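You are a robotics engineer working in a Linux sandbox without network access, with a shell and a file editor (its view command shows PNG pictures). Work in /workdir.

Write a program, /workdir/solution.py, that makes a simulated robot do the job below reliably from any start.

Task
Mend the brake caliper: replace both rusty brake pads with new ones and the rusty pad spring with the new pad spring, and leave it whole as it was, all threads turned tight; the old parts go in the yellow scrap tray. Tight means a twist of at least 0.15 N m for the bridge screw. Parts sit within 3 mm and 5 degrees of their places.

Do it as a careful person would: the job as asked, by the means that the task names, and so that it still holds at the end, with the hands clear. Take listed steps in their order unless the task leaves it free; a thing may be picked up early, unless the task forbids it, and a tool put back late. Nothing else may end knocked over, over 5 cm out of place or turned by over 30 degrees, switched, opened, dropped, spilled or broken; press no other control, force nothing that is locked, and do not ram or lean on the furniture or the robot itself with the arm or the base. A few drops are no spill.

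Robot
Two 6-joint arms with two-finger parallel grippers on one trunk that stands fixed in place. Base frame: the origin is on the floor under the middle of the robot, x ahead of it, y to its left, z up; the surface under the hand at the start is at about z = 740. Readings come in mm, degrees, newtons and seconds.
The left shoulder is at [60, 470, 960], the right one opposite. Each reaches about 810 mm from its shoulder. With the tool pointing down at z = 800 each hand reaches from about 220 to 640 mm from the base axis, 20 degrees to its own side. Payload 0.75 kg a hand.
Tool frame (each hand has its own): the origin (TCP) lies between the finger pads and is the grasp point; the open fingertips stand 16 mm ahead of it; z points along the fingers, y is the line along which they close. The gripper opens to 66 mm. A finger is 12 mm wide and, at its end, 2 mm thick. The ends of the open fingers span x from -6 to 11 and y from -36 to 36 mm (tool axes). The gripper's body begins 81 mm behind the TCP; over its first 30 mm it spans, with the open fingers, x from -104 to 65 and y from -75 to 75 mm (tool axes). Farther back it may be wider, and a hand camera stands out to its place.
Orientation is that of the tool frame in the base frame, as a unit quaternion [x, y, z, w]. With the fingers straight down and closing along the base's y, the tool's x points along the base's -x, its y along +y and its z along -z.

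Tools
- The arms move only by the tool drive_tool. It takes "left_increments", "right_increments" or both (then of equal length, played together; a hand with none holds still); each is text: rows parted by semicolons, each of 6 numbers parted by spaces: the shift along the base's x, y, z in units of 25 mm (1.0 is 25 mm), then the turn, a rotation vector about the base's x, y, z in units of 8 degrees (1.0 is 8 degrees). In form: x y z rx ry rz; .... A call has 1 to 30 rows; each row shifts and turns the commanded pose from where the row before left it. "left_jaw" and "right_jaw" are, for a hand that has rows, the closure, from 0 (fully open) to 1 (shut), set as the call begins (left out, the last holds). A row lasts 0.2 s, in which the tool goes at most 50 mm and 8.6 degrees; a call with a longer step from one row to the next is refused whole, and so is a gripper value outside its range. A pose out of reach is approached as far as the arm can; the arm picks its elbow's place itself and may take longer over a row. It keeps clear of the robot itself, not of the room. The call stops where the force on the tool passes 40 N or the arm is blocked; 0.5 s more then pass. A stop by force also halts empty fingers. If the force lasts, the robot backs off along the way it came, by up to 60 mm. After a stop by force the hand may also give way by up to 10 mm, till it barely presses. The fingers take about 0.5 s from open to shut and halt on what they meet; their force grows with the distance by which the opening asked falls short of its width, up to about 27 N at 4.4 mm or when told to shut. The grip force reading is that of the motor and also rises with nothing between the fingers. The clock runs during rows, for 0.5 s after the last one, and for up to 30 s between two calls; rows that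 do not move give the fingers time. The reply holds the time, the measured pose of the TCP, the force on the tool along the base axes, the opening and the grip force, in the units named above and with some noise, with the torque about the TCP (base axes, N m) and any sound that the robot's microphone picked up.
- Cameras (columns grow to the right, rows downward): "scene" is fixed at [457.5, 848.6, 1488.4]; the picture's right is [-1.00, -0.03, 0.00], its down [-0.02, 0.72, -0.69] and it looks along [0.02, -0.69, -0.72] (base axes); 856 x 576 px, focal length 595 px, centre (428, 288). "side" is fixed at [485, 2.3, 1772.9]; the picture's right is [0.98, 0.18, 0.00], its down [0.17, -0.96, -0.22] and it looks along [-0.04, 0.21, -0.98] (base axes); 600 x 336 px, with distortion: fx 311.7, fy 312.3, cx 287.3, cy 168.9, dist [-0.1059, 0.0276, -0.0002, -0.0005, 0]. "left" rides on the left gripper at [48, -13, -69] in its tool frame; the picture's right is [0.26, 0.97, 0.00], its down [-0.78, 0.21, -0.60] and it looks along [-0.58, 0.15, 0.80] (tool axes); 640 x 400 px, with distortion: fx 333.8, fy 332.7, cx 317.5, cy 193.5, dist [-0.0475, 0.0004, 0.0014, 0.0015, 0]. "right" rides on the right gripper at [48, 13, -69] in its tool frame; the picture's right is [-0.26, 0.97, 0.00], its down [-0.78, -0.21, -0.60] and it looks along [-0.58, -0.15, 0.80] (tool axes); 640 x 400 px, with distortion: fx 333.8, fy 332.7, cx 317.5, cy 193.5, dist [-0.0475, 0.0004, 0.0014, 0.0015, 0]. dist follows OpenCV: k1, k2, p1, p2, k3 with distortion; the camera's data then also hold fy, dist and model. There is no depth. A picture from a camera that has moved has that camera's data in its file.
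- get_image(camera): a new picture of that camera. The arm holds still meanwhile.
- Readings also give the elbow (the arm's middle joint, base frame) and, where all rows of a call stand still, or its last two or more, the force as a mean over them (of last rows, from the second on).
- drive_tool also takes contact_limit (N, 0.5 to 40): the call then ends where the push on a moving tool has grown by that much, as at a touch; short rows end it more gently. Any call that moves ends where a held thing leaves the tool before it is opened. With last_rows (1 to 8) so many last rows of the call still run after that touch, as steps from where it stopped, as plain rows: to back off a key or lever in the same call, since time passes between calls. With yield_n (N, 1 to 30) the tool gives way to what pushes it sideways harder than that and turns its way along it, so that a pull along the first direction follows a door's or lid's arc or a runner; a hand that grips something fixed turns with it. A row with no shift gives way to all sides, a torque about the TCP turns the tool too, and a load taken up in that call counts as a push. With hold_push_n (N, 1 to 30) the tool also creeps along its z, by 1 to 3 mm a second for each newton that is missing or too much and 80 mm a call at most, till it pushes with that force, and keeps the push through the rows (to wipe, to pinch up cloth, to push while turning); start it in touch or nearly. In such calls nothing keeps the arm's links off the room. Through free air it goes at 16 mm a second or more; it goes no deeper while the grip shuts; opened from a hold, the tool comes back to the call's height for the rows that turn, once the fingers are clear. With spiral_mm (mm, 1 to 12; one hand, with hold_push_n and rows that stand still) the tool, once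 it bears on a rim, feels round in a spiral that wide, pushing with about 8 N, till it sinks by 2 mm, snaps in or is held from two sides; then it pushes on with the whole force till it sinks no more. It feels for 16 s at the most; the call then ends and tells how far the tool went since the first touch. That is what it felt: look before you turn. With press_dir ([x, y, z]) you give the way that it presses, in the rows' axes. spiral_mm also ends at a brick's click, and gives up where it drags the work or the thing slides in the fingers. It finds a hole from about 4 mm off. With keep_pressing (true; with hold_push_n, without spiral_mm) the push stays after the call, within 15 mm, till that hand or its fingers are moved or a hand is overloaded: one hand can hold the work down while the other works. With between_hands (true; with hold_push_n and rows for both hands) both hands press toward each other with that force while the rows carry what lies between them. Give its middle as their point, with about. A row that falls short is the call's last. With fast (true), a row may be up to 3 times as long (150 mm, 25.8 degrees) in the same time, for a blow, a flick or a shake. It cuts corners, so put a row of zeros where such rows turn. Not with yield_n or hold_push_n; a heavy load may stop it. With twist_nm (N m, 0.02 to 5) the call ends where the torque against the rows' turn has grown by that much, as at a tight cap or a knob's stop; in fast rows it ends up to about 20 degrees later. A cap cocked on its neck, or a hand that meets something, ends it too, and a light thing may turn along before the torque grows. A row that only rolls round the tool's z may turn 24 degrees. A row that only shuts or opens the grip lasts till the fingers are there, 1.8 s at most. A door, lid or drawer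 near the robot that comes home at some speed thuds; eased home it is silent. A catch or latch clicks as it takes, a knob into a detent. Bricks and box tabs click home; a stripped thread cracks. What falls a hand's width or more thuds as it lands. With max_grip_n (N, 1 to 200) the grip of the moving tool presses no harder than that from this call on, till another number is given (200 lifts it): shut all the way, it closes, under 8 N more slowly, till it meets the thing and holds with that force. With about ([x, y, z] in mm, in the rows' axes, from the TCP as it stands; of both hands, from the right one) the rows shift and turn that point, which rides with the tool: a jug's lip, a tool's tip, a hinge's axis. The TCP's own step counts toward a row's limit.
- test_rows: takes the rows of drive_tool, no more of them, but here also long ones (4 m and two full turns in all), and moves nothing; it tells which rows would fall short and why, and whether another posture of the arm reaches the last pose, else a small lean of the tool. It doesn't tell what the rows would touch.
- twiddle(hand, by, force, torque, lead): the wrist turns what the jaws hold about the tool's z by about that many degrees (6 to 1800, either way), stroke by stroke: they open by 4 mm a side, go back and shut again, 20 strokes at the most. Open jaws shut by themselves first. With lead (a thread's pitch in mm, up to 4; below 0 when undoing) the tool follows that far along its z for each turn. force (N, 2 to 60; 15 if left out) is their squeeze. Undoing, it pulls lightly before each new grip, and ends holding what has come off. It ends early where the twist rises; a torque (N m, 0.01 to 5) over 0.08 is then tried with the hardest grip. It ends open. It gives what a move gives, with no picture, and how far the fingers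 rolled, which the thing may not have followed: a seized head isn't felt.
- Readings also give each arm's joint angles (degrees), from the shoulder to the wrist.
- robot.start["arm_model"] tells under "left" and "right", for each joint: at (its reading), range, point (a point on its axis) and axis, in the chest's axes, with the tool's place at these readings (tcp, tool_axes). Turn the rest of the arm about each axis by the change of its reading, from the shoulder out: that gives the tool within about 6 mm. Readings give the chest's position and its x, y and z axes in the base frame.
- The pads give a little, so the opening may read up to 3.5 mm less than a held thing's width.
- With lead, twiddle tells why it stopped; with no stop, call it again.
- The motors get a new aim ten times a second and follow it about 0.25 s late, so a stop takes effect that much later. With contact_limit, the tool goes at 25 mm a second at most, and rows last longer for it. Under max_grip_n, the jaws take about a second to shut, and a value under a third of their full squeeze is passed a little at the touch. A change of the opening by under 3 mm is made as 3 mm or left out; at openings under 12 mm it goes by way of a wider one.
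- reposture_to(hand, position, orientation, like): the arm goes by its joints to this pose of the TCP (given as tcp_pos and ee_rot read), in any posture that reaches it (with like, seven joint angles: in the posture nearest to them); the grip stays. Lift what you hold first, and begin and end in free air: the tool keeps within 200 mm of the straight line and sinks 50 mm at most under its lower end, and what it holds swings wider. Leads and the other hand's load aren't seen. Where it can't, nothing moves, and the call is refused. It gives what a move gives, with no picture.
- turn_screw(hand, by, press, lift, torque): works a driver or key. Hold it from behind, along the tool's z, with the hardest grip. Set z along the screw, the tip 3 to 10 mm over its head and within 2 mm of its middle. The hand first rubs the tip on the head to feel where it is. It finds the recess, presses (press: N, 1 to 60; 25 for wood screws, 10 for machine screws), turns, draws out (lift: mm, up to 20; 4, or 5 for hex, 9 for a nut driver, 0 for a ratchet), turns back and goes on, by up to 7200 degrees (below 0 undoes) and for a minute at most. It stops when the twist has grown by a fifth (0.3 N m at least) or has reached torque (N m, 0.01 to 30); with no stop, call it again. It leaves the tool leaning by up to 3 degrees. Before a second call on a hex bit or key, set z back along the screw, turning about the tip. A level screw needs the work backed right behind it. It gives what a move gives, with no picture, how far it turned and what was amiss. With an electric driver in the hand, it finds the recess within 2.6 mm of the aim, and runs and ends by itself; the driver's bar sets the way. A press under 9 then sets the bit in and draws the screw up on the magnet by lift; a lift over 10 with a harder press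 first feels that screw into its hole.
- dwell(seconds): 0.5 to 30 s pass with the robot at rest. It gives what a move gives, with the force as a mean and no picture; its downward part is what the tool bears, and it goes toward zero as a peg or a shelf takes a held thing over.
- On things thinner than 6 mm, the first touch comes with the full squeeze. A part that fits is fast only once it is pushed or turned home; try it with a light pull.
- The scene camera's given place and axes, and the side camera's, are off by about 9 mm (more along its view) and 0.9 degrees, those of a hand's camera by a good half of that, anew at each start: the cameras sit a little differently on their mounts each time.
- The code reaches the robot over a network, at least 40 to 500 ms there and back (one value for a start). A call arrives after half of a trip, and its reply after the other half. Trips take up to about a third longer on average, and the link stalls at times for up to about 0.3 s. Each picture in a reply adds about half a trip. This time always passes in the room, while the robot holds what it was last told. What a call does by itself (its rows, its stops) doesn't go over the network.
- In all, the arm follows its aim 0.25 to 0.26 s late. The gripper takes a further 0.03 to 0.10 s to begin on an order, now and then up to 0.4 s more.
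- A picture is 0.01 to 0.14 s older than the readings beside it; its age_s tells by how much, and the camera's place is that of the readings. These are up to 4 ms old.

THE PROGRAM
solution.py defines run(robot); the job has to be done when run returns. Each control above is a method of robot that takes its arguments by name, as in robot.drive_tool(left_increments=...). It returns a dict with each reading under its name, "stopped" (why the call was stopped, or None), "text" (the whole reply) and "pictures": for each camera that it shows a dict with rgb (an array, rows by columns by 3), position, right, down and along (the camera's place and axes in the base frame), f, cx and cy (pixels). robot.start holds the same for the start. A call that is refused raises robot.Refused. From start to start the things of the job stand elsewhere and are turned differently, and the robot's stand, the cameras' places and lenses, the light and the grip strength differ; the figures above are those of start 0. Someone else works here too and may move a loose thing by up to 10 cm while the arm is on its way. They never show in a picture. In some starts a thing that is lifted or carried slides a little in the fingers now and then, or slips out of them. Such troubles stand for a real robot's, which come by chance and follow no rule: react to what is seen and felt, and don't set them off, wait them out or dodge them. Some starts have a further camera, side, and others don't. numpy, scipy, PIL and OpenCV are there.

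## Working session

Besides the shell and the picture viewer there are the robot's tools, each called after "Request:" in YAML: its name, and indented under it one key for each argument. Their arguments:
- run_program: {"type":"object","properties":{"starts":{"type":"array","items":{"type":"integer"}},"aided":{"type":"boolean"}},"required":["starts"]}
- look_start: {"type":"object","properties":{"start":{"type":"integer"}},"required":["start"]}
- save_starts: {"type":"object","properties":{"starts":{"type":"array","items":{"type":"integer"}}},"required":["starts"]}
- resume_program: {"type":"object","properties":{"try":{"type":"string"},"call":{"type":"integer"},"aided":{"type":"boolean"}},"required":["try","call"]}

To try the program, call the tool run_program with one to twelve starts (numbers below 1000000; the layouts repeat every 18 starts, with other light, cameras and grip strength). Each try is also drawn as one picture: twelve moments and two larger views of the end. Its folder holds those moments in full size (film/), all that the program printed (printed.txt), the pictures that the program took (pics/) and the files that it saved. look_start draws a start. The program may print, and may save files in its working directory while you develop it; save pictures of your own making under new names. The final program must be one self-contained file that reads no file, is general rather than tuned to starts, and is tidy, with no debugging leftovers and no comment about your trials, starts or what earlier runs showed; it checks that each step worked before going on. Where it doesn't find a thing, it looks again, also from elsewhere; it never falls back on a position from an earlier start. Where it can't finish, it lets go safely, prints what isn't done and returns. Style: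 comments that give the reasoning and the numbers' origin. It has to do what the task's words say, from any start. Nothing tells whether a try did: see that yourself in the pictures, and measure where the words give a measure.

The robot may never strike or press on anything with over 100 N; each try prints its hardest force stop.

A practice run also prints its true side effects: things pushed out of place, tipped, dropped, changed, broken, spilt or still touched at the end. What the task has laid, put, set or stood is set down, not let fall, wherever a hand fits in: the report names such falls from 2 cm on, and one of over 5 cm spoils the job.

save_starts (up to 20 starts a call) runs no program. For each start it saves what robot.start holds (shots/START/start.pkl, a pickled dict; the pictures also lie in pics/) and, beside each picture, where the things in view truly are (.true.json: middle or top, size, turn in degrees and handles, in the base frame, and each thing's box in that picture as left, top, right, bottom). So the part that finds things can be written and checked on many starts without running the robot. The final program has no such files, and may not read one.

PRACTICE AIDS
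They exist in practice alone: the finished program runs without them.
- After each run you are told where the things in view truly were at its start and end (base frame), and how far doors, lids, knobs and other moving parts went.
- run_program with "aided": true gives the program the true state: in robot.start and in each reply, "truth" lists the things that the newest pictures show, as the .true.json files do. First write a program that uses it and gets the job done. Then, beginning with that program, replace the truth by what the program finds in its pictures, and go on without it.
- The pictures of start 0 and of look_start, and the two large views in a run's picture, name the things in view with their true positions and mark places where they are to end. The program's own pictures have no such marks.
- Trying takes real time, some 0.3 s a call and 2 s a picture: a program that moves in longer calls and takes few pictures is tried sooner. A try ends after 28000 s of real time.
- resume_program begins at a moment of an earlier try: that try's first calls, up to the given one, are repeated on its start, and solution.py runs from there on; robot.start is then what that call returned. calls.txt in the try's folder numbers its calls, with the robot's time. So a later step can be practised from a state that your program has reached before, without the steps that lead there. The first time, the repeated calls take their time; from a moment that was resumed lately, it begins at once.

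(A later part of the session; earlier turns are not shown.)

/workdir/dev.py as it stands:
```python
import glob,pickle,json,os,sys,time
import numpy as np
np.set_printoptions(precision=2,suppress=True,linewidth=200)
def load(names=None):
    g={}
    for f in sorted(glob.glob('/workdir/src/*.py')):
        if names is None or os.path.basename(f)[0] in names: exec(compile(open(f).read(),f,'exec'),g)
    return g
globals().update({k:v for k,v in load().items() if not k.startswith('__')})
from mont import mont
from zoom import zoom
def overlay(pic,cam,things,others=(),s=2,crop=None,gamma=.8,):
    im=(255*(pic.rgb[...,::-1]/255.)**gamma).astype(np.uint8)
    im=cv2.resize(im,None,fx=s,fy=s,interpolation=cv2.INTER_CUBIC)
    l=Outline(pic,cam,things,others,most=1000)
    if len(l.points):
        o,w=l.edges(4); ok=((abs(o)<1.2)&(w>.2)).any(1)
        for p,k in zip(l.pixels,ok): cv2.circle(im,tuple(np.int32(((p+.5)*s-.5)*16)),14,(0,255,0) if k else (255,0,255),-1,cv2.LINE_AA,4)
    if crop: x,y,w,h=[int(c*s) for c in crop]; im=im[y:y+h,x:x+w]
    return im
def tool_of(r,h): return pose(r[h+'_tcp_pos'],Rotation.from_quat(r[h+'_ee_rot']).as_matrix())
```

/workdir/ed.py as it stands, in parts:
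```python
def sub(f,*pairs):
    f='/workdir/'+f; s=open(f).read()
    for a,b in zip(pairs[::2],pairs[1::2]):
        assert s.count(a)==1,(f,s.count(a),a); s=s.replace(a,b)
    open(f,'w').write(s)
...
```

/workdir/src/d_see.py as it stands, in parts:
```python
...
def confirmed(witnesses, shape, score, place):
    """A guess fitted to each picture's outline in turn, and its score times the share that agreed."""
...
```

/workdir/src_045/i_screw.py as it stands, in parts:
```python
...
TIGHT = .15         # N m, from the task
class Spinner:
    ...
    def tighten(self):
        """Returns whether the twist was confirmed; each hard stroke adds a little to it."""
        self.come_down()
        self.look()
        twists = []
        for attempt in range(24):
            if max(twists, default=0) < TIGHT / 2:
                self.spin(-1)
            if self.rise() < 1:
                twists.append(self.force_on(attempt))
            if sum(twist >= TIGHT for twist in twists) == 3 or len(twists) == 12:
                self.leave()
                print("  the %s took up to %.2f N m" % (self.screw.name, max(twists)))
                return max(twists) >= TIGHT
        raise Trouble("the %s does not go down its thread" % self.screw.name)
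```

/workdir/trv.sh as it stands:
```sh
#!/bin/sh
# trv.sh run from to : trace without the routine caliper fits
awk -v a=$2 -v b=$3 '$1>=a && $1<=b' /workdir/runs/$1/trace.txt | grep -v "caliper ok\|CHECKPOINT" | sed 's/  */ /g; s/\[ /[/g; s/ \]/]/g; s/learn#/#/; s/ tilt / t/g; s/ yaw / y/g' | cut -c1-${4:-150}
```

```bash
cd /workdir; python3 - <<'E'
from ed import *
sub('src/i_screw.py','''        """Returns whether the twist was confirmed; each hard stroke adds a little to it."""''',
'''        """Returns whether the twist was confirmed. Each hard stroke adds a little, so they go on
        until three have read a quarter more than is asked, or a weak grip has had twelve."""''',
'sum(twist >= TIGHT for twist in twists) == 3','sum(twist >= 1.25 * TIGHT for twist in twists) == 3')
E
cat src/g_move.py
```

```text
# ---------------------------------------------------------------------------------------------
# Getting about without touching anything, and looking at things.
# ---------------------------------------------------------------------------------------------

STAND = (stand_shape(), pose((0, 0, BENCH)))
# Bench points to look at in turn when a thing has to be searched for all over.
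LOOKOUTS = [(x, y) for x in (400, 600) for y in (-130, 130, -390, 390)]


def cheapest(costs, allowed, most=300):
    """The lowest finite cost in an array whose index passes a test, and that index."""
    for flat in np.argsort(costs, axis=None)[:most]:
        index = np.unravel_index(flat, costs.shape)
        if np.isfinite(costs[index]) and allowed(*index):
            return costs[index], index
    return np.inf, None


def leaning(arm, point, lean, yaw):
    """The fingertips at a point, the hand leaning back toward its shoulder, then turned about it."""
    out = unit((point - arm.shoulder) * (1, 1, 0))
    axes = turn(np.cross(out, EZ) * lean) @ rot_z(np.degrees(np.arctan2(out[1], out[0]))) @ DOWN
    return turned(pose(point - axes @ TIP, axes), EZ * yaw, point)


def swung(arm, tool):
    """The held part's corners in the hand's axes, half way and all the way to hanging straight down.

    Between two fingertips, a part that is held by one end may swing at any time."""
    local, shape = arm.held.on(arm), arm.held.shape
    (x, _, z), (down_x, _, down_z) = carry(local, shape.middle) - TIP, -tool[2, :3]
    angle = np.degrees(np.arctan2(z * down_x - x * down_z, x * down_x + z * down_z)) * (np.hypot(x, z) > 15)
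    return np.vstack([carry(turned(local, EY * angle * share, TIP), shape.corners) for share in (.5, 1)])


class Mover(Cell):
    def __init__(self, robot, things):
        super().__init__(robot, things)
        self.busy, self.album, self.snags, self.bumps, self.searches = None, [], [], 0, 0
        self.floor = BENCH + 120    # until all is found the hands stay above everything on the bench

    def gaps(self, points, obstacles, berth=0.):
        """How far each point is from the bench, or from a berth round the stand and the obstacles (60 at most)."""
        gaps = np.minimum(points[:, 2] - self.floor, 60.)
        for shape, place in (STAND, *obstacles):
            local = carry(inv(place), points)
            near = norm(local - shape.middle, axis=1) < shape.radius + 60
            if near.any():
                gaps[near] = np.minimum(gaps[near], shape.clearance(local[near]) - berth)
        return gaps

    def room(self, tool, gap, obstacles, margin=0., berth=0.):
        """The least distance between the hand and anything else.

        It is counted beyond a margin, which shrinks to nothing toward the fingertips."""
        hand = hand_shape(round(gap))
        points = np.vstack([hand.corners, hand.spots[::5]])
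        margins = margin * np.clip((TIP[2] - points[:, 2] - 8) / 35, 0, 1)
        least = (self.gaps(carry(tool, points), obstacles, berth) - margins).min()
        for shape, place in obstacles:
            corners = carry(inv(tool) @ place, shape.corners[::3])
            corners = corners[corners[:, 2] < -50]
            least = min(least, hand.clearance(corners).min(initial=60) - margin - berth)
        return least

    def use(self, arm):
        """Only one arm is over the bench at a time."""
        if self.busy not in (None, arm):
            self.go(self.busy, PARKED)
        self.busy = arm

    def way(self, arm, goal):
        """Joints along as low an arch to a goal as the things in between allow; None if none does."""
        load = self.riders(arm.held) if arm.held else []
        obstacles = self.scenery(without=load)
        cargo = np.vstack([[TIP], *(carry(thing.on(arm), thing.shape.corners) for thing in load),
                           *(swung(arm, arm.place(q)) for q in (arm.joints, goal) if load)])

        def room(q):
            tool = arm.place(q)
            return min(self.room(tool, arm.gap, obstacles), self.gaps(carry(tool, cargo), obstacles).min())

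        start, pace = arm.joints, 4 if load else 6
        needed, best = min(20, room(start) - 3, room(goal) - 3), (-np.inf,)
        for lift in (0, 4, 8, 13, 20, 30)[min(2 * self.bumps, 4):]:
            high = hoisted(start, lift), hoisted(goal, lift)
            path = sweep(start, high[0], 3) + sweep(*high, pace) + sweep(high[1], goal, 3)
            best = max(best, (min(room(q) for q in path), -lift, path if lift else path[1:-1]))
            if best[0] >= needed:
                break
        return best[2] if best[0] >= min(needed, 6) and room(start) > 1 else None

    def go(self, arm, goal):
        """Goes to joint angles; a hand that is hemmed in first rises straight up."""
        for _ in range(4):
            path = self.way(arm, goal)
            if path:
                stopped = arm.follow(path)
                if stopped:
                    self.bumps += "force" in stopped    # something unknown is about, so later arches go higher
                    self.snags.append(carry(arm.place(), TIP))
                    arm.rise(40)
                    raise Trouble("the %s arm was stopped on its way: %s" % (arm.side, stopped))
                return
            arm.rise(30)
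        raise Trouble("the %s arm has no free way" % arm.side)

    def travel(self, arm, tool):
        self.use(arm)
        self.go(arm, arm.path_through([tool])[0])

    def view(self, point, distance, bearing=0, arms=None):
        """Takes a hand to where its camera sees a point from about this bearing, unhidden.

        Returns that arm, or None if there is no such place."""
        arms = arms or [arm for arm in self.arms if arm.held] or self.arms
        obstacles = self.scenery(without=[arm.held for arm in self.arms])
        rolls, leans = np.arange(-140, 141, 20), (0, 12, 24, 36)
        # The fingers fill the picture's lower half, so the point is put 12 degrees above its middle.
        sight = distance * unit(np.array([.05, -.22, 1]))

        def viewpoint(arm, lean, roll):
            axes = pose(rotation=leaning(arm, point, lean, 0)[:3, :3] @ rot_z(-roll))
            return shifted(axes, point - carry(arm.camera(axes), sight))

        def allowed(a, *index):
            tool = tools[(a, *index)]
            hidden = first_hit(arms[a].camera(tool), sight[None], obstacles)[0][0] < 1 - 45 / distance
            return not hidden and self.room(tool, arms[a].gap, obstacles) > (60 if arms[a].held else 25) - 1

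        tools = np.array([[[viewpoint(arm, lean, roll) for roll in rolls] for lean in leans] for arm in arms])
        costs = np.array([arm.strain(each) / 3 + 2 * (arm is not self.busy) for arm, each in zip(arms, tools)])
        _, index = cheapest(costs + ((rolls - bearing) / 35) ** 2, allowed)
        if index is None:
            return None
        arm = arms[index[0]]
        self.travel(arm, tools[index])
        return arm

    def inspect(self, thing, distance, bearing=0, arms=None, along=()):
        """Looks at a thing with a hand's camera. Returns what learn() does."""
        top = np.r_[thing.place()[:2, 3], carry(thing.place(), thing.shape.corners)[:, 2].max()]
        for farther in (1, 1.25, 1.55):
            arm = self.view(top, distance * farther, bearing, arms)
            if arm:
                break
        else:
            return 0.
        picture = self.snap(arm)
        seen = self.learn(picture, arm, thing, along)
        if distance >= 200 and not arm.held:
            self.album.append((picture.paint[GREY] - picture.paint[STEEL] > .6, picture.lens, arm.camera()))
        return seen

    def lookouts(self, last):
        """Pictures to search in, with the camera's pose, what may hide things, and the error (mm)."""
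        if last is not None:
            for bearing in (-60, 60):
                yield from self.lookout(last, 300, bearing)
        for name in sorted(set(self.casts) - {"left", "right"}):
            if self.busy and not self.busy.held:
                self.go(self.busy, PARKED)
            picture = self.picture(name)
            yield picture, picture.given, [STAND, *self.scenery()], 20
        for bearing in (0, 80, -80):
            for spot in LOOKOUTS:
                yield from self.lookout(spot, 380, bearing)

    def top_at(self, spot):
        """The point over a spot on the bench that is level with the known things around it."""
        column = np.r_[spot[:2], BENCH] + np.outer(np.arange(0, 150, 5), EZ)
        near = [shape.clearance(carry(inv(place), column)) < 20 for shape, place in self.scenery()]
        return column[max([0, *(np.flatnonzero(np.any(near, axis=0)) - 3)])]

    def lookout(self, spot, distance, bearing):
        arm = self.view(self.top_at(spot), distance, bearing)
        if arm:
            picture = self.snap(arm)
            yield picture, arm.camera(), [STAND, *self.scenery(arm)], 15

    def find(self, thing, tries=30):
        """Searches the bench for an upright thing, with what sits in it, and confirms it from nearer by."""
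        fitted = [part for part in self.things if part.base is thing]
        whole = joined((thing.shape, np.eye(4)), *((part.shape, part.local) for part in fitted))
        for picture, camera, others, error in islice(self.lookouts(thing.last), tries):
            found = [place for _, place in hunt(picture, camera, whole, thing.paint, thing.rests, others)
                     if all(shape.clearance(carry(inv(other) @ place, whole.spots[::5])).min() > -error / 3
                            for shape, other in self.scenery())]
            for place in found[:1]:
                self.put(thing, None, level(place, thing.rests), upright_doubt(place, error, 3))
                if self.inspect(thing, 200 + 1.2 * whole.radius, along=fitted):
                    return True
                self.put(thing, None, None, SURE)
        return False

    def witnesses(self, point):
        """Three pictures of the surroundings of a point, from above anything that may have fallen there."""
        if self.busy:
            self.busy.rise(BENCH + 190 - self.busy.place()[2, 3])
        floor, self.floor, witnesses = self.floor, BENCH + 150, []
        self.searches += 1      # each search looks from other sides than the one before
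        try:
            for bearing in np.array([0, -100, 100]) + wrapped(27 * self.searches, 70):
                arm = self.view(np.maximum(self.top_at(point), (-np.inf, -np.inf, BENCH + 30)), 330, bearing)
                if arm:
                    arm.open_to(FULL_GAP)
                    picture = self.snap(arm)
                    for thing in self.things:
                        if thing.known() and not thing.base and thing.shape.radius > 70:
                            self.learn(picture, arm, thing, count=50, share=.75)
                    witnesses.append(Witness(picture, arm.camera(), [STAND, *self.scenery(arm)]))
        finally:
            self.floor = floor
        return witnesses

    def leads(self, part):
        """Points to look for a part at: where it was last, then wherever its paint shows near there."""
        tried = [part.last]
        yield part.last
        for picture, camera, others, _ in self.lookouts(part.last):
            for point in patches(picture, camera, part.paint, BENCH + 10, 30, picture.uncovered(camera, others))[:2]:
                apart = [norm((point - other)[:2]) for other in tried]
                if min(apart) > 40 and apart[0] < 420 and within_reach(point):
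                    tried.append(point)
                    yield point

    def whereabouts(self, part, near):
        """Poses, any side up, in which a part may lie near a point; the likeliest first."""
        witnesses, others, found = self.witnesses(near), self.scenery(), []
        # A pose in a close slot is hard to hit on by chance, so each slot is tried as it is.
        niches = [base.place() @ local for base, local in part.niches if base.known()]
        scores = [presence(witnesses, part.shape, part.paint, niche) for niche in niches]
        slotted = [niches[np.argmax(scores)]] if max(scores) > .5 else []

        def gaps(points):
            return self.gaps(points, others)

        for point in clusters(witnesses, part.paint, near, gaps)[:4] if witnesses else []:
            # Off to one side the fingers hide much, so the likeliest spot gets pictures of its own.
            aside = not found and norm((point - near)[:2]) > 90
            views = (aside and self.witnesses(point)) or witnesses
            found.append(max((confirmed(views, part.shape, *guess) for guess in likeliest(views, part.shape, point, gaps)),
                             key=lambda entry: entry[0], default=(0, None)))
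        return slotted + [place for worth, place in sorted(found, key=lambda entry: -entry[0])
                          if worth > 0 and gaps(carry(place, part.shape.spots)).min() < 9]

    def bare(self, points):
        """For each point, whether some earlier picture showed plain bench there."""
        seen = np.zeros(len(points), bool)
        for grey, lens, camera in self.album:
            local = carry(inv(camera), points)
            pixels = lens.pixels(local)
            shown = lens.shows(pixels) & (local[:, 2] > 50)
            seen[shown] |= grey[tuple(np.int32(pixels[shown].T[::-1]))]
        return seen


def resting(height, period):
    return [pose((0, 0, BENCH + height), rot_z(yaw)) for yaw in range(0, period, 15)]


def level(place, rests):
    """The resting pose nearest to a fitted one, at its spot and heading."""
    rest = max(rests, key=lambda each: each[2, :3] @ place[2, :3])
    return pose(np.r_[place[:2, 3], rest[2, 3]], rot_z(yaw_of(place @ inv(rest))) @ rest[:3, :3])


def upright_doubt(place, mm, degrees):
    """The doubt about a thing on the bench, in its own axes, whichever of its sides is up."""
    axes = np.kron(np.eye(2), place[:3, :3])
    return axes.T @ standing(mm, degrees) @ axes
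```

```bash
cd /workdir; cat src/h_hand.py
```

```text
# ---------------------------------------------------------------------------------------------
# Picking parts up and setting them down.
# ---------------------------------------------------------------------------------------------

# The tool's pose in the part's axes, the opening it reads, the opening to come with, and an added
# cost if the grip is a makeshift.
Grip = namedtuple("Grip", "pose width opening extra")


def pinches(point, axis, width, play, extra=0., slant=0):
    """Grips from above that close along an axis at a point of a part, at every lean about it.

    A fingertip that leans, or slants to the other one's side, reaches lower with one corner, so
    it grips higher."""
    grips = []
    for closing in (axis, -axis):
        for lean in range(-45, 46, 5):
            along = turn(closing * lean) @ -EZ
            axes = turn(np.cross(axis, EZ) * slant) @ np.array([np.cross(closing, along), closing, along]).T
            tips = np.add(point, EZ * (4 * abs(axes[2, 0]) + .4 * (width + play) * abs(axes[2, 1])))
            grips.append(Grip(pose(tips - axes @ TIP, axes), width, width + play, extra))
    return grips


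def all_round(points, axis, width, play, extra, depths=(5, 3, 1.5, 0, -1), step=10):
    """Grips along an axis that come from any side; the farther past a point they reach, the better."""
    grips = []
    for along in turn(np.outer(range(0, 360, step), axis)) @ np.roll(axis, 1):
        for closing in (axis, -axis):
            axes = np.array([np.cross(closing, along), closing, along]).T
            grips += [Grip(pose(point + depth * along - axes @ TIP, axes), width, width + play,
                           extra + (depths[0] - depth) / 3) for point in points for depth in depths]
    return grips


def blindness(place, grips):
    """A cost for grips that lean so far to the camera's side that it sees a part only edge-on."""
    low = -np.array([place[2, :3] @ grip.pose[:3, 0] for grip in grips])
    return np.where(low < .73, 10 * (low - .5).clip(0), np.inf)


def stance(shape, rotation):
    """The shape on the bench in this attitude."""
    return pose((0, 0, BENCH - (shape.corners @ rotation[2]).min()), rotation)


class Part(Thing):
    """A thing to be carried. `draw` is how far it has to rise to be out of the caliper.

    `makeshifts` are grips good enough to fetch it out of a corner or to set it up after a fall.
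    `tilts` are turns in which it may be put down if upright cannot be done, with their cost."""

    def __init__(self, name, shape, paint, period, draw, grips, makeshifts, tilts=()):
        self.stances = [(stance(shape, rotation), cost) for rotation, cost in ((np.eye(3), 0), *tilts)]
        super().__init__(name, shape, paint, resting(self.stances[0][0][2, 3] - BENCH, period))
        self.grips, self.makeshifts, self.draw = grips, makeshifts, draw
        self.flats = [rest for rest, _ in self.stances if max(abs(rest[2, :3])) > .999]     # the stable ones
        self.niches = []        # bases, and poses in them, that hold it closely
        self.dropped = False    # whether it has been lifted and not set down since

    def admits(self, grip):
        """Whether the open hand gets to a grip without touching the part itself."""
        hand, points = hand_shape(round(grip.opening)), carry(inv(grip.pose), self.shape.spots[::2])
        return all(hand.clearance(points + EZ * back).min() > 1 for back in (0, 12, 30))


def held_doubt(local, mm, degrees, twist=.4):
    """The doubt about a held part: between flat fingers it can slide and swing, but hardly twist."""
    to_part = np.kron(np.eye(2), local[:3, :3].T) @ lever(local[:3, 3] - TIP)
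    return to_part @ spread((mm, .25, mm), (twist, degrees, twist)) @ to_part.T


class Handler(Mover):
    RELAY = 5.      # what setting a part down on the way and gripping it anew counts, in strain

    def strains(self, grips, places, lift):
        """For each arm, place and grip: the worst strain of coming, gripping and lifting."""
        tools = places[:, None] @ np.array([grip.pose for grip in grips])
        worst = [np.max([arm.strain(tools), arm.strain(raised(tools, lift)), arm.strain(backed(tools, 40))], axis=0)
                 for arm in self.arms]
        return np.array(worst) + [grip.extra for grip in grips]

    def clear(self, part, place, grip, others=None, berth=0.):
        """Whether there is room for the hand to come and to shut; a makeshift grip does with half the margin."""
        others = self.scenery(without=self.riders(part)) if others is None else others
        return all(self.room(backed(place @ grip.pose, back), gap, others, 3.5 if grip.extra else 7, berth) > 0
                   for back, gap in ((0, grip.opening), (40, grip.opening), (20, grip.opening), (0, grip.width)))

    def clear_of_bench(self, part, rest, grip, drop=.5):
        return self.clear(part, shifted(rest, (450, 0, drop)), grip, [])

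    def taking(self, part, grips):
        """For each arm and grip, the cost of taking the part from where it is."""
        here = part.place()
        costs = self.strains(grips, here[None], self.lift_of(part)) + blindness(here, grips)
        costs[..., [not (np.isfinite(costs[..., g]).any() and self.clear(part, here, grip))
                    for g, grip in enumerate(grips)]] = np.inf
        return costs

    def any_grips(self, part):
        """Whatever grips work where the part lies, the best one from each side."""
        grips, here, chosen = [*part.grips, *part.makeshifts], part.place(), {}
        costs = self.strains(grips, here[None], self.lift_of(part)).min(0)[0] + blindness(here, grips)
        for grip in (grips[g] for g in np.argsort(costs)[:np.isfinite(costs).sum()]):
            side = tuple(grip.pose[:3, :3].round(1).ravel())
            if side not in chosen and len(chosen) < 60 and part.admits(grip) and self.clear(part, here, grip):
                chosen[side] = grip
        return list(chosen.values())

    def righting_grips(self, part, rest):
        """For a part lying on the bench: a few grips by which it can be set up, leaning least."""
        grips, ups = part.makeshifts, [up for up, _ in part.stances if up[2, 2] > .1]
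        drops = -(np.array([rest, *ups])[:, None] @ np.array([grip.pose for grip in grips]))[..., 2, 2]
        leans = np.degrees(np.arccos(drops.clip(-1, 1)))
        costs = ((leans[0] ** 2 + leans[1:] ** 2) / 500 + [grip.extra for grip in grips] + blindness(rest, grips)
                 + np.where((leans[0] < 55) & (leans[1:] < 65), 0, np.inf))
        chosen = {}
        for u, g in zip(*np.unravel_index(np.argsort(costs, axis=None)[:np.isfinite(costs).sum()], costs.shape)):
            side, grip = tuple(grips[g].pose[:3, :3].round(1).ravel()), grips[g]
            if len(chosen) < 4 and side not in chosen and all(
                    self.clear_of_bench(part, each, grip) for each in (rest, ups[u])) and part.admits(grip):
                chosen[side] = grip
        return list(chosen.values())

    def bench_places(self, part, rest=None):
        """Poses on bare bench that leave 20 mm free all round the part, upright unless told.

        Farther out than x = 570 the arms aim badly."""
        rest = part.rests[0] if rest is None else rest
        xs, ys = np.arange(240, 700, 5.), np.arange(-540, 540, 5.)
        ground = lattice(xs, ys, [BENCH]).reshape(-1, 3)
        others = self.scenery(without=self.riders(part))
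        free = np.min([self.gaps(ground + EZ * height, others) - height for height in (2, 14)], axis=0) > -.1
        for snag in self.snags:
            free &= norm((ground - snag)[:, :2], axis=1) > 50
        places = np.array([pose((x, y, 0), rot_z(yaw)) for x in range(320, 571, 25)
                           for y in range(-450, 451, 25) for yaw in range(0, 360, 20)]) @ rest
        points = places[:, :2, :3] @ part.shape.spots[::10].T + places[:, :2, 3:]
        cells = np.int32((points[:, 0] - xs[0]) / 5), np.int32((points[:, 1] - ys[0]) / 5)
        for usable in (free & self.bare(ground), free):
            margin = 5 * cv2.distanceTransform(np.uint8(usable).reshape(len(xs), -1), cv2.DIST_L2, 3)
            fitting = margin[cells].min(1) > 20
            if fitting.sum() > 100:
                break
        return places[fitting]

    def plan(self, part, places, lift, care=1., extra=0.):
        """The cost of bringing a part to one of these places, and the arm and grip to begin with.

        The last item is None, or a pose on the bench where the part has to be gripped anew."""
        here, grips, rest = part.place(), part.grips, None
        if here[2, 2] < .9 and places[:, 2, 2].min() < .9:     # it lies on its side, and may stay so
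            grips, rest = self.any_grips(part) or grips, max(part.flats, key=lambda flat: flat[2, :3] @ here[2, :3])
        take = self.taking(part, grips)
        leave = care * self.strains(grips, places, lift) + np.reshape(extra, (-1, 1))
        direct, index = cheapest(take + leave, lambda a, p, g: self.clear(part, places[p], grips[g]))
        best = (direct, self.arms[index[0]], grips[index[2]], None) if index else (np.inf, None, None, None)
        if direct > self.RELAY + 1 and np.isfinite(take).any():
            finish = np.array([[cheapest(row[:, g], lambda p: self.clear(part, places[p], grip), 4)[0]
                                for g, grip in enumerate(grips)] for row in leave])
            spots = self.bench_places(part, rest)
            between = self.strains(grips, spots, 25) / 2
            legs = take + between, between + finish[:, None]
            way = norm(spots[:, :3, 3] - here[:3, 3], axis=1) + norm(spots[:, :3, 3] - places[0, :3, 3], axis=1)
            totals = sum(leg.min((0, 2)) for leg in legs) + way / 600 + self.RELAY

            # These totals leave out whether the hand has room, so they only bound the cost from below.
            for s in np.argsort(totals)[:80]:
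                if totals[s] >= best[0] - .3:
                    break
                (first, index), (second, _) = (
                    cheapest(leg[:, s], lambda a, g: self.clear(part, spots[s], grips[g]), 12) for leg in legs)
                total = first + second + way[s] / 600 + self.RELAY
                if total < best[0]:
                    best = total, self.arms[index[0]], grips[index[1]], spots[s]
        return best

    def plan_aside(self, part, grips, take, drop=.5):
        """The arm, grip and place by which a part best gets onto the bench near the caliper.

        A part that cannot be set upright yet is laid where a next grip can do that."""
        best = np.inf, None, None, None
        for rest, cost in part.stances:
            costs = take + [cost if self.clear_of_bench(part, rest, grip, drop) else np.inf for grip in grips]
            if costs.min() >= best[0]:
                continue
            places = self.bench_places(part, rest)
            extra = sum(norm(places[:, :3, 3] - thing.place()[:3, 3], axis=1) for thing in (part, self.caliper)) / 200
            onward = self.righting_grips(part, rest) if rest[2, 2] < .1 else None
            if onward == []:
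                continue
            if onward:
                strains = self.strains(onward, places, 65).min(0)
                extra += strains.min(1) / 2

            @lru_cache(maxsize=None)
            def goes_on(p, berth):
                return not onward or self.clear(part, raised(places[p], .5), onward[strains[p].argmin()], berth=berth)

            costs = costs + self.strains(grips, places, 25) / 2 + extra[:, None]
            # A tilted part gives way as it lands, and then the hand sinks up to 16 mm lower than planned.
            for berth, risk in ((16, 0), (6, 4)):
                total, index = cheapest(costs + risk, lambda a, p, g: goes_on(p, berth / 2) and self.clear(
                    part, raised(places[p], drop), grips[g], berth=berth), 2000)
                if index:
                    break
            if total < best[0]:
                best = total, self.arms[index[0]], grips[index[2]], places[index[1]]
        if np.isinf(best[0]):
            raise Trouble("no hand can put the %s on the bench" % part.name)
        return best[1:]

    def best_place(self, arm, places, lift, extra=0.):
        """Of these places, the one that suits the grip the hand has; the last 3 mm the part may drop."""
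        part = arm.held
        costs = self.strains([arm.grip], places, lift)[self.arms.index(arm), :, 0] + extra
        _, index = cheapest(costs, lambda p: self.clear(part, raised(places[p], 3), arm.grip))
        if index is None:
            raise Trouble("the %s cannot be put in its place from this grip" % part.name)
        return places[index]

    def put_aside(self, arm):
        """Sets the held part on the bench. If it has to be left tilted, it topples and is looked for anew."""
        part, take = arm.held, np.array([[[0 if each is arm else np.inf]] for each in self.arms])
        try:
            _, _, place = self.plan_aside(part, [arm.grip], take, 5)
        except Trouble:
            # It has swung too far in the fingers, so it is put down as it hangs from an upright hand.
            rest = stance(part.shape, DOWN @ arm.grip.pose[:3, :3].T)
            places = self.bench_places(part, raised(rest, max(0, BENCH - carry(rest @ arm.grip.pose, TIP)[2])))
            place = self.best_place(arm, places, 25, norm(places[:, :3, 3] - part.place()[:3, 3], axis=1) / 200)
        self.set_down(arm, None, place)
        if max(abs(place[2, :3])) < .999:
            self.forget(part)

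    def bring_out(self, part):
        """Fetches a part out of a corner, or sets it up after a fall."""
        grips = self.any_grips(part)
        if not grips:
            raise Lost(part, "lies where no hand gets at it")
        take = self.taking(part, grips)
        try:
            arm, grip, _ = self.plan_aside(part, grips, take)
        except Trouble:
            a, _, g = np.unravel_index(take.argmin(), take.shape)
            arm, grip = self.arms[a], grips[g]
        self.pick(arm, part, grip)
        self.put_aside(arm)

    def lift_of(self, part):
        """How far a part has to rise to be free: the rack's slots are 16 mm deep, and a part that
        lies on its side may swing down."""
        return (part.draw if part.base is self.caliper else 30) + 35 * min(1, 1 - part.place()[2, 2])

    def sees(self, arm, part, ends=0.):
        """Corrects the belief from where the hand is now. Returns whether the part shows there."""
        picture = self.snap(arm)
        if part.base:
            self.learn(picture, arm, part.base)
        return self.learn(picture, arm, part, count=20, ends=ends)

    def pick(self, arm, part, grip):
        def tool(back=0):
            return backed(part.place() @ grip.pose, back)

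        def check():
            # Someone may have moved it meanwhile, unless it is in the caliper.
            if not self.sees(arm, part) and part.base is not self.caliper:
                raise Lost(part, "is not where it was")

        self.use(arm)
        arm.open_to(grip.opening)
        if arm.joints_for(tool(90)) is not None:
            self.travel(arm, tool(90))
            self.sees(arm, part)
        self.travel(arm, tool(40))
        check()
        for _ in range(3):
            if not arm.approach(tool(16), 6, 1.2, 2):
                arm.glide(tool(50))
                raise Lost(part, "is not as free as it seemed")
            check()
            arm.approach(tool(), 3, 1.5, 1, tries=2)
            if norm(arm.miss(tool())[:3]) < 3.5:    # else a finger has come down on top of something
                break
        arm.shut()
        if not -2.2 < arm.gap - grip.width < (.6 * (grip.opening - grip.width) if grip.extra else 3):
            arm.open_to(grip.opening)
            arm.glide(backed(arm.place(), 40))
            raise Lost(part, "was not between the fingers")
        # Shutting centres the part and squares it to the fingers; in their plane it stays put.
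        nominal, lift, crooked = inv(grip.pose), self.lift_of(part), grip.extra > 0
        part.doubted, part.dropped = False, True
        rest = part.base, part.on(part.base) if part.base else part.place()
        local = motion(change_between(nominal, part.on(arm), TIP) * (1, 0, 1, 0, 1, 0), TIP) @ nominal
        self.put(part, arm, local, held_doubt(local, 1, 1.2 + 3 * crooked, .4 + 3 * crooked))
        arm.held, arm.grip, gripped = part, grip._replace(pose=inv(local), extra=1), arm.place()
        # A pad may cant and wedge in its slot; lifting in stages keeps the pull under about 20 N.
        for height in np.linspace(0, lift, int(lift / 40) + 2)[1:]:
            stopped = arm.glide(raised(gripped, height), 4) or arm.miss(raised(gripped, height))[2] > 20
            if stopped:
                break
        else:
            arm.settle(raised(gripped, lift), 4, 4, tries=3)
        if stopped or arm.miss(raised(gripped, lift))[2] > 6:
            arm.lower(gripped)
            self.release(arm, *rest, spread(1.5, 2))
            raise Stuck("the %s does not come free" % part.name)
        self.check_hold(arm)

    def check_hold(self, arm, over=None):
        """Makes sure the part is still held, and sees how it sits now; it creeps in any grip."""
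        part = arm.held
        if arm.gap < arm.grip.width / 2:
            raise Lost(part, "slipped out of the fingers")
        picture = self.snap(arm)
        if over:
            self.learn(picture, arm, over)
        self.widen(part, held_doubt(part.on(arm), 1, 1, .2))
        if not self.learn(picture, arm, part, count=15, share=.7):
            self.refit(picture, arm)
        arm.grip = arm.grip._replace(pose=inv(part.on(arm)))
        return picture

    def refit(self, picture, arm):
        """Finds the held part after it has slid, or swung about the line between the fingertips."""
        part, tool = arm.held, arm.place()
        others, trials, least = self.scenery(arm, self.riders(part)), [], 20
        axes, was = np.kron(np.eye(2), tool[:3, :3]), part.on(arm)
        for swing, slide, twist in ((0, 3.5, .5), (0, 12, .5), *((angle, 3.5, 5) for angle in range(-90, 91, 15))):
            result = fit(picture, arm.camera(), [(part.shape, tool @ turned(was, EY * swing, TIP))], others,
                         axes @ spread((slide, .5, 3.5), (twist, 7, twist)) @ axes.T, carry(tool, TIP), search=True)
            if result.good(least, .6, .3):
                trials.append((result.share - 5 / result.count - abs(swing) / 900, twist,
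                               inv(tool) @ result.step @ tool @ turned(was, EY * swing, TIP)))
                if result.good(40, .8):
                    break
            if twist < 1:   # steel mirrors what is near it, so a poor fit alone does not prove a swing
                least = max(least, .8 * result.count)
        if trials:
            _, twist, local = max(trials, key=lambda trial: trial[0])
            self.put(part, arm, local, held_doubt(local, 1, 1.5, min(twist, 1.5)))
            self.learn(picture, arm, part, count=15)

    def carrying(self, arm, place):
        """The tool's pose that brings the held part to a place."""
        return place @ inv(arm.held.on(arm))

    def release(self, arm, base, local, doubt):
        part, arm.held = arm.held, None
        part.dropped = False
        self.put(part, base, local, doubt)
        arm.follow([arm.joints])    # takes the push off, lest the hand jump as it opens
        arm.open_to(arm.grip.opening)
        arm.glide(backed(arm.place(), 20), 4)
        arm.glide(backed(arm.place(), 20), 6)

    def bring_over(self, arm, place, height):
        """Carries the held part to a height over a place, or by as much higher as it may swing down."""
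        part, tool = arm.held, self.carrying(arm, raised(place, height))
        droop = carry(raised(place, height), part.shape.corners)[:, 2].min() - carry(tool, swung(arm, tool))[:, 2].min()
        higher = raised(tool, max(droop, 0))
        self.travel(arm, tool if arm.joints_for(higher) is None else higher)

    def set_down(self, arm, base, local):
        """Stands the held part on the bench or on a base, feeling for the surface."""
        def place():
            return base.place() @ local if base else local

        def tool(height):
            return self.carrying(arm, raised(place(), height))

        grip = arm.grip
        self.bring_over(arm, place(), 25)
        self.check_hold(arm, base)
        if angle_between(grip.pose[:3, 2], arm.grip.pose[:3, 2]) > 8:
            self.best_place(arm, place()[None], 25)     # it has swung; is there still room for the hand?
        if not (arm.approach(tool(10), 4, 3, 2.5, tries=3) or base) and len(self.snags) < 3:
            self.snags.append(local[:3, 3])
            arm.rise(40)
            raise Trouble("the %s met something above the bench" % arm.held.name)
        for depth in (4, 8, 12, 16):
            arm.glide(tool(-depth), 2.5, touching=True)
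            if -arm.miss(tool(-depth))[2] > 3.5:
                break
        reached = level(arm.held.on(base) if base else arm.held.place(), [local])
        self.release(arm, base, reached, upright_doubt(reached, 2, 2))
```

```bash
cd /workdir; ./trv.sh 046_start101 380 1200 130 | grep -v "learn#\|settle" | head -120
```

```text
 381 825 #63 p56 r bridge ok 54/0.98 d 0.2/0.1 at [0.1 -0. 104.] y0 t0 ERR [0.1 -0. 0.] y0 t0
 385 831 shut 25.2 force 30
 387 834 #64 p57 r bridge ok 63/0.89 d 0.7/1.5 at [0.9 -2.4 131.1] y-0 t2 ERR [-0.1 -0.4 1.1] y-0 t2
 387 834 set_down None [370. -175. 740.] -140
 391 854 #65 p58 r bridge ok 87/1.00 d 0.7/0.6 at [-101.8 -131.4 32.8] y-139 t1 ERR [0.2 -0.4 -1.2] y-0 t1
 395 860 release at [-97.9 -125.7 6.5] y-140 t1 ERR [4.1 5.3 -27.5] y-1 t1 lead [-0.2 1.9 0.4 0.2 -0.2 -0.2]
 399 865 ## scrap the rusty spring
 401 871 #66 p59 r scrap tray ok 143/0.88 d 2.0/0.3 at [8.1 280.7 20.5] y2 t0 ERR [-1.9 0.7 0.5] y-0 t0
 401 871 pick rusty spring right w 20 x0.0 lean 20 [52. 56. 51. -19. 59. 58.] at [-0. 0. 96.3] y-0 t0 ERR [-0. 0. 0.3] y0 t0
 405 879 #68 p60 r rusty spring ok 58/0.77 d 0.2/0.0 at [0. 0. 96.3] y0 t0 ERR [0. 0. 0.3] y0 t0
 407 881 #70 p61 r rusty spring NO 51/0.59 d 0.0/0.0 at [0. -0. 96.3] y-0 t0 ERR [0. -0. 0.3] y-0 t0
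 410 884 #72 p62 r rusty spring NO 47/0.57 d 0.0/0.0 at [0. -0. 96.3] y-0 t0 ERR [0. -0. 0.3] y-0 t0
 414 890 shut 20.0 force 31
 415 892 REPLY drive_tool stopped in row 5 (right hand): the held thing left the tool; the commanded pose is now the measured one 
 416 893 ## the rusty spring slipped out of the fingers; trying again
 416 893 whereabouts rusty spring [471.6 -46.8 847.3]
 420 902 #74 p63 r rack NO 0/0.00 d 0.0/0.0 
 420 902 #75 p63 r hex key NO 0/0.00 d 0.0/0.0 
 420 902 #76 p63 r scrap tray ok 76/0.99 d 2.6/0.1 at [10.7 281.6 20.5] y2 t0 ERR [0.7 1.6 0.5] y0 t0
 424 910 #78 p64 r rack NO 19/1.00 d 0.0/0.0 
 424 910 #79 p64 r hex key NO 20/1.00 d 0.0/0.0 
 424 910 #80 p64 r scrap tray ok 90/1.00 d 0.7/0.1 at [10.7 280.8 20.6] y2 t0 ERR [0.7 0.8 0.6] y-0 t0
 429 921 #82 p65 r rack NO 3/0.20 d 0.0/0.0 
 429 921 #83 p65 r hex key NO 0/0.00 d 0.0/0.0 
 429 921 #84 p65 r scrap tray ok 127/1.00 d 1.5/0.0 at [10.2 280.5 21.1] y2 t0 ERR [0.2 0.5 1.1] y-0 t0
 429 921 wit#0 [471.2 -47.7 829.9] up [0. 0. 1.] [470.7 -47. 830.3] up [-0. -0. 1.]
 431 931 #85 p66 r rusty spring ok 42/0.61 d 2.9/3.9 at [-2.7 0.1 95.9] y179 t4 ERR [-2.7 0.1 -0.1] y-1 t0
 433 935 #86 p67 r rusty spring NO 22/0.43 d 0.0/0.0 at [-2.7 0.1 95.9] y179 t4 ERR [-2.7 0.1 -0.1] y-1 t0
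 436 938 #87 p68 r rusty spring NO 24/0.49 d 0.0/0.0 at [-2.7 0.1 95.9] y179 t4 ERR [-2.7 0.1 -0.1] y-1 t0
 438 941 #88 p69 r rusty spring NO 28/0.65 d 0.0/0.0 at [-0.5 0.8 96.7] y-0 t1 ERR [-0.5 0.8 0.7] y-0 t0
 440 945 #89 p70 r rusty spring NO 48/0.62 d 0.0/0.0 at [-0.5 0.8 96.7] y-0 t1 ERR [-0.5 0.8 0.7] y-0 t0
 451 969 whereabouts rusty spring [726. -116. 750.]
 456 980 #90 p75 r caliper NO 0/0.00 d 0.0/0.0 
 456 980 #91 p75 r rack NO 0/0.00 d 0.0/0.0 
 456 980 #92 p75 r hex key NO 0/0.00 d 0.0/0.0 
 456 980 #93 p75 r scrap tray NO 0/0.00 d 0.0/0.0 at [10.2 280.5 21.1] y2 t0 ERR [0.2 0.5 1.1] y-0 t0
 459 986 #95 p76 r rack NO 23/1.00 d 0.0/0.0 
 459 986 #96 p76 r hex key NO 0/0.00 d 0.0/0.0 
 459 986 #97 p76 r scrap tray NO 0/0.00 d 0.0/0.0 at [10.2 280.5 21.1] y2 t0 ERR [0.2 0.5 1.1] y-0 t0
 464 997 #99 p77 r rack NO 17/1.00 d 0.0/0.0 
 464 997 #100 p77 r hex key NO 0/0.00 d 0.0/0.0 
 464 997 #101 p77 r scrap tray ok 50/1.00 d 0.3/0.0 at [10.1 280.4 21.2] y2 t0 ERR [0.1 0.4 1.2] y-0 t0
 464 997 wit#1 [471.5 -48. 829.9] up [-0. -0. 1.] [678.2 -156.8 774.7] up [0.4 -0.7 0.6] [716.3 -262.1 768.2] up [0.3 -0.7 -0.6]
 467 1010 #102 p78 r rusty spring NO 29/0.51 d 0.0/0.0 at [0. -0. 96.3] y0 t0 ERR [0. -0. 0.3] y0 t0
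 469 1014 #103 p79 r rusty spring NO 48/0.69 d 0.0/0.0 at [0. -0. 96.3] y0 t0 ERR [0. -0. 0.3] y0 t0
 472 1021 #104 p80 r rusty spring NO 35/0.44 d 0.0/0.0 at [212.2 -108. 39.3] y-113 t50 ERR [212.2 -108. -56.7] y67 t0
 474 1025 #105 p81 r rusty spring NO 23/0.17 d 0.0/0.0 at [212.2 -108. 39.3] y-113 t50 ERR [212.2 -108. -56.7] y67 t0
 476 1029 #106 p82 r rusty spring NO 2/0.03 d 0.0/0.0 at [241.2 -212.5 24.8] y104 t129 ERR [241.2 -212.5 -71.2] y-76 t0
 479 1034 #107 p83 r rusty spring NO 0/0.00 d 0.0/0.0 at [241.2 -212.5 24.8] y104 t129 ERR [241.2 -212.5 -71.2] y-76 t0
 479 1034 whereabouts rusty spring [682. -72. 750.]
 483 1041 #109 p84 r rack NO 0/0.00 d 0.0/0.0 
 483 1041 #110 p84 r hex key NO 0/0.00 d 0.0/0.0 
 483 1041 #111 p84 r scrap tray NO 15/0.94 d 0.0/0.0 at [10.2 280.4 21.2] y2 t0 ERR [0.2 0.4 1.2] y-0 t0
 487 1049 #113 p85 r rack NO 24/1.00 d 0.0/0.0 
 487 1049 #114 p85 r hex key NO 0/0.00 d 0.0/0.0 
 487 1049 #115 p85 r scrap tray NO 0/0.00 d 0.0/0.0 at [10.1 280.4 21.2] y2 t0 ERR [0.1 0.4 1.2] y-0 t0
 492 1060 #117 p86 r rack NO 23/1.00 d 0.0/0.0 
 492 1060 #118 p86 r hex key NO 0/0.00 d 0.0/0.0 
 492 1060 #119 p86 r scrap tray ok 90/0.92 d 0.4/0.1 at [10. 280.4 21.3] y2 t0 ERR [0. 0.4 1.3] y-0 t0
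 497 1073 #121 p87 r rack NO 73/0.68 d 0.0/0.0 
 497 1073 #122 p87 r hex key NO 0/0.00 d 0.0/0.0 
 497 1073 #123 p87 r scrap tray ok 88/1.00 d 0.2/0.0 at [10. 280.4 21.3] y2 t0 ERR [-0. 0.4 1.3] y-0 t0
 500 1079 #125 p88 r rack NO 45/0.95 d 0.0/0.0 
 500 1079 #126 p88 r hex key NO 23/1.00 d 0.0/0.0 
 500 1079 #127 p88 r scrap tray NO 0/0.00 d 0.0/0.0 at [10. 280.4 21.2] y2 t0 ERR [0. 0.4 1.2] y-0 t0
 505 1090 #129 p89 r rack NO 0/0.00 d 0.0/0.0 
 505 1090 #130 p89 r hex key NO 0/0.00 d 0.0/0.0 
 505 1090 #131 p89 r scrap tray ok 134/1.00 d 0.6/0.1 at [10. 280.3 21.3] y2 t0 ERR [-0. 0.3 1.3] y-0 t0
 505 1090 wit#3 [471.8 -48.2 829.9] up [-0. -0. 1.] [471. -47.6 831.6] up [0.1 -0. 1.]
 507 1098 #132 p90 r rusty spring NO 28/0.51 d 0.0/0.0 at [0. -0. 96.3] y0 t0 ERR [0. -0. 0.3] y0 t0
 509 1102 #133 p91 r rusty spring NO 47/0.66 d 0.0/0.0 at [0. -0. 96.3] y0 t0 ERR [0. -0. 0.3] y0 t0
 512 1107 #134 p92 r rusty spring NO 32/0.73 d 0.0/0.0 at [-1.4 0.6 98.] y0 t6 ERR [-1.4 0.6 2.] y0 t0
 514 1111 #135 p93 r rusty spring NO 46/0.70 d 0.0/0.0 at [-1.4 0.6 98.] y0 t6 ERR [-1.4 0.6 2.] y0 t0
 516 1116 whereabouts rusty spring [726. 124. 750.]
 523 1134 #136 p95 l caliper NO 0/0.00 d 0.0/0.0 
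 523 1134 #137 p95 l rack NO 0/0.00 d 0.0/0.0 
 523 1134 #138 p95 l hex key NO 0/0.00 d 0.0/0.0 
 523 1134 #139 p95 l scrap tray NO 0/0.00 d 0.0/0.0 at [10. 280.3 21.3] y2 t0 ERR [-0. 0.3 1.3] y-0 t0
 527 1140 #141 p96 l rack NO 24/0.77 d 0.0/0.0 
 527 1140 #142 p96 l hex key NO 0/0.00 d 0.0/0.0 
 527 1140 #143 p96 l scrap tray NO 34/1.00 d 0.0/0.0 at [10. 280.3 21.4] y2 t0 ERR [-0. 0.3 1.4] y-0 t0
 532 1151 #144 p97 l caliper NO 0/0.00 d 0.0/0.0 
 532 1151 #145 p97 l rack NO 0/0.00 d 0.0/0.0 
 532 1151 #146 p97 l hex key NO 0/0.00 d 0.0/0.0 
 532 1151 #147 p97 l scrap tray ok 84/0.93 d 0.6/0.1 at [10. 280.2 21.4] y2 t0 ERR [-0. 0.2 1.4] y-0 t0
 532 1151 wit#4 [471.3 -48. 829.8] up [-0. -0. 1.] [673.1 91.5 780.] up [0. -0.9 0.4] [685.1 -73.4 779.3] up [-0.4 -0.8 -0.5]
 534 1161 #148 p98 l rusty spring NO 16/0.40 d 0.0/0.0 at [0. -0. 96.3] y0 t0 ERR [0. -0. 0.3] y0 t0
 536 1166 #149 p99 l rusty spring ok 44/0.76 d 1.1/2.7 at [0.1 1. 96.] y1 t3 ERR [0.1 1. 0.] y1 t0
 539 1169 #150 p100 l rusty spring NO 13/0.42 d 0.0/0.0 at [0.1 1. 96.] y1 t3 ERR [0.1 1. 0.] y1 t0
 541 1174 #151 p101 l rusty spring NO 21/0.21 d 0.0/0.0 at [206.6 137.7 39.9] y-117 t67 ERR [206.6 137.7 -56.1] y63 t0
 543 1178 #152 p102 l rusty spring NO 22/0.22 d 0.0/0.0 at [206.6 137.7 39.9] y-117 t67 ERR [206.6 137.7 -56.1] y63 t0
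 549 1202 #153 p103 r rusty spring NO 3/0.04 d 0.0/0.0 at [210.5 -20.6 36.5] y27 t122 ERR [210.5 -20.6 -59.5] y27 t0
 552 1206 #154 p104 r rusty spring NO 17/0.15 d 0.0/0.0 at [210.5 -20.6 36.5] y27 t122 ERR [210.5 -20.6 -59.5] y27 t0
 554 1212 whereabouts rusty spring [722. -48. 750.]
 558 1219 #155 p106 r caliper NO 18/0.93 d 0.0/0.0 
 558 1219 #156 p106 r rack NO 0/0.00 d 0.0/0.0 
 558 1219 #157 p106 r hex key NO 0/0.00 d 0.0/0.0 
 558 1219 #158 p106 r scrap tray NO 25/1.00 d 0.0/0.0 at [10. 280.2 21.4] y2 t0 ERR [-0. 0.2 1.4] y-0 t0
 562 1227 #159 p107 r caliper NO 127/0.65 d 0.0/0.0 
 562 1227 #160 p107 r rack NO 10/1.00 d 0.0/0.0 
 562 1227 #161 p107 r hex key NO 0/0.00 d 0.0/0.0 
 562 1227 #162 p107 r scrap tray NO 0/0.00 d 0.0/0.0 at [10. 280.2 21.4] y2 t0 ERR [-0. 0.2 1.4] y-0 t0
 567 1238 #164 p108 r rack NO 0/0.00 d 0.0/0.0 
 567 1238 #165 p108 r hex key NO 0/0.00 d 0.0/0.0 
 567 1238 #166 p108 r scrap tray ok 80/0.98 d 0.4/0.1 at [10.1 280.3 21.3] y2 t0 ERR [0.1 0.3 1.3] y-0 t0
 567 1238 wit#5 [471.3 -48.1 829.8] up [-0. -0. 1.] [749.3 29. 760.8] up [-0.8 0.4 0.5] [688.5 -30.7 778.] up [0.5 -0.9 -0.2] [668
 570 1254 #167 p109 r rusty spring NO 33/0.60 d 0.0/0.0 at [-0. -0. 96.3] y-0 t0 ERR [-0. -0. 0.3] y0 t0
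 573 1258 #168 p110 r rusty spring NO 47/0.66 d 0.0/0.0 at [-0. -0. 96.3] y-0 t0 ERR [-0. -0. 0.3] y0 t0
 579 1281 #169 p111 l rusty spring NO 4/0.04 d 0.0/0.0 at [282.6 75.6 24.8] y13 t58 ERR [282.6 75.6 -71.2] y13 t0
 582 1284 #170 p112 l rusty spring NO 5/0.04 d 0.0/0.0 at [282.6 75.6 24.8] y13 t58 ERR [282.6 75.6 -71.2] y13 t0
 588 1309 #171 p113 r rusty spring NO 39/0.31 d 0.0/0.0 at [211.2 19.3 37.1] y87 t103 ERR [211.2 19.3 -58.9] y87 t0
 591 1313 #172 p114 r rusty spring NO 61/0.58 d 0.0/0.0 at [211.2 19.3 37.1] y87 t103 ERR [211.2 19.3 -58.9] y87 t0
 593 1319 #173 p115 r rusty spring NO 39/0.32 d 0.0/0.0 at [199.1 -117.2 24.1] y-174 t135 ERR [199.1 -117.2 -71.9] y6 t0
 595 1323 #174 p116 r rusty spring NO 54/0.43 d 0.0/0.0 at [199.1 -117.2 24.1] y-174 t135 ERR [199.1 -117.2 -71.9] y6 t0
 595 1323 located False None False 
 595 1323 find rusty spring
 611 1362 #175 p120 l rusty spring NO 2/0.02 d 0.0/0.0 at [385.2 145.2 7.3] y151 t0 ERR [385.2 145.2 -88.7] y-29 t0
 622 1390 found False False False
 622 1390 ## the rusty spring is nowhere to be seen; trying again
 622 1390 whereabouts rusty spring [471.6 -46.8 847.3]
```

```bash
cd /workdir; python3 fv.py 046_start101:103 046_start101:102 046_start101:86 046_start101:70; cat src/f_cell.py
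```

```text
# ---------------------------------------------------------------------------------------------
# What the program believes about the work cell, and how pictures correct it.
# ---------------------------------------------------------------------------------------------

# Deviations of Arm.errors before any picture: the task's figures for the joints and the camera's
# mount, and what such a model leaves unexplained (0.4 mm, 0.15 degrees).
ARM_DOUBT = np.r_[1.2, 1.2, 1.5, 3, 3, 3, 4, 4, 3, .7, .7, 6, 4, 6, .4, .4, .4, .4, .4, .4, .15, .15, .15]
SURE = spread(.05, .05)


def standing(mm, degrees):
    """The doubt about a thing that rests on a level surface."""
    return spread((mm, mm, .3), (.2, .2, degrees))


class Thing:
    """A shape on a base: a fixture, another part, a hand, or (None) the bench.

    `local` is its pose in the base's axes, None while unknown; `errors` corrects that pose."""

    def __init__(self, name, shape, paint=None, rests=()):
        self.name, self.shape, self.paint, self.rests = name, shape, paint, rests
        self.base = self.local = self.last = None
        self.doubted = False    # whether its place is only a search's guess
        self.errors = np.zeros(6)

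    def place(self):
        local = self.local @ motion(self.errors)
        return self.base.place() @ local if self.base else local

    def on(self, base):
        return inv(base.place()) @ self.place()

    def known(self):
        return self.local is not None and (not isinstance(self.base, Thing) or self.base.known())

    def lineage(self):
        """Itself and all that carries it."""
        chain = [self]
        while chain[-1].base:
            chain.append(chain[-1].base)
        return chain


class Cell:
    """A Kalman filter over both arms' errors and the poses of all things."""

    def __init__(self, robot, things):
        self.robot, self.things = robot, things
        self.arms = [Arm(robot, side) for side in ("left", "right")]
        for arm in self.arms:
            arm.fingers = Thing("fingers", None)
            arm.fingers.base, arm.fingers.local = arm, np.eye(4)
        members = [*self.arms, *things, *(arm.fingers for arm in self.arms)]
        ends = np.cumsum([len(member.errors) for member in members])
        self.state, self.doubt = np.zeros(ends[-1]), np.zeros((ends[-1], ends[-1]))
        for member, end in zip(members, ends):
            member.span = np.arange(end - len(member.errors), end)
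            member.errors = self.state[member.span[0]:end]
        for arm in self.arms:
            self.doubt[arm.span, arm.span] = ARM_DOUBT ** 2
        self.casts = {name: Picture(data).cast for name, data in robot.start["pictures"].items()}

    def put(self, thing, base, local, doubt):
        """Starts the belief about a thing afresh; the doubt is about its own axes."""
        thing.base, thing.local, thing.errors[:] = base, local, 0
        self.doubt[thing.span] = self.doubt[:, thing.span] = 0
        self.doubt[np.ix_(thing.span, thing.span)] = doubt

    def widen(self, thing, doubt):
        self.doubt[np.ix_(thing.span, thing.span)] += doubt

    def forget(self, thing):
        """Gives up the belief about a thing, all but where it last was for sure."""
        if thing.known() and not thing.doubted:
            thing.last = thing.place()[:3, 3]
        for arm in self.arms:
            arm.held = None if arm.held is thing else arm.held
        self.put(thing, None, None, SURE)

    def riders(self, thing):
        return [other for other in self.things if other.known() and thing in other.lineage()]

    def scenery(self, arm=None, without=()):
        """All that is known to be there, with the arm's own fingers."""
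        if arm:
            arm.fingers.shape = finger_shape(round(arm.gap, 1))
        return [(thing.shape, thing.place()) for thing in self.things + ([arm.fingers] if arm else [])
                if thing.known() and thing not in without]

    def picture(self, camera):
        return Picture(self.robot.get_image(camera=camera)["pictures"][camera], self.casts[camera])

    def snap(self, arm):
        """A picture from the hand; the arm's left-over error is carried on to this posture."""
        picture = self.picture(arm.side)
        arm.joints = arm.inverse(picture.given @ inv(arm.mount))
        kept, local = arm.nearness(arm.joints) * .95, arm.span[-6:]
        self.state[local] *= kept
        self.doubt[local] *= kept
        self.doubt[:, local] *= kept
        self.doubt[local, local] += (1 - kept ** 2) * ARM_DOUBT[-6:] ** 2
        arm.seen_at = arm.joints
        return picture

    def learn(self, picture, arm, thing, along=(), count=30, share=.6, ends=.3):
        """Fits a thing's outline, with that of the things `along`, and corrects the state by it.

        Returns the share of the outline that agreed; 0, and no change, if it does not show about there."""
        others = [] if thing is arm.fingers else self.scenery(arm, (thing, *along))
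        camera, place = arm.camera(), thing.place()
        about = carry(place, thing.shape.middle)
        slopes = np.zeros((6, len(self.state)))
        for k in np.unique(np.concatenate([member.span for member in (arm, *thing.lineage())])):
            self.state[k] += .01
            slopes[:, k] = 100 * change_between(place, camera @ inv(arm.camera()) @ thing.place(), about)
            self.state[k] -= .01
        expected = slopes @ self.doubt @ slopes.T + spread(.1, .05)
        unsure = np.sqrt(np.trace(expected[:3, :3])) * picture.focal[0] / norm(about - camera[:3, 3])
        result = fit(picture, camera, [(each.shape, each.place()) for each in (thing, *along)], others,
                     expected, about, search=unsure > 6)
        change = change_between(np.eye(4), result.step, about)
        if not result.good(count, share, ends) or change @ np.linalg.solve(expected, change) > 60:
            return 0.
        gain = self.doubt @ slopes.T @ np.linalg.inv(expected)
        self.state += gain @ change
        self.doubt -= gain @ (expected - result.covariance) @ gain.T
        return result.share

    def learn_fingers(self, picture, arm):
        """The fingers' outline tells how the camera sits on its mount."""
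        arm.fingers.shape = finger_shape(round(arm.gap, 1))
        return self.learn(picture, arm, arm.fingers)
```

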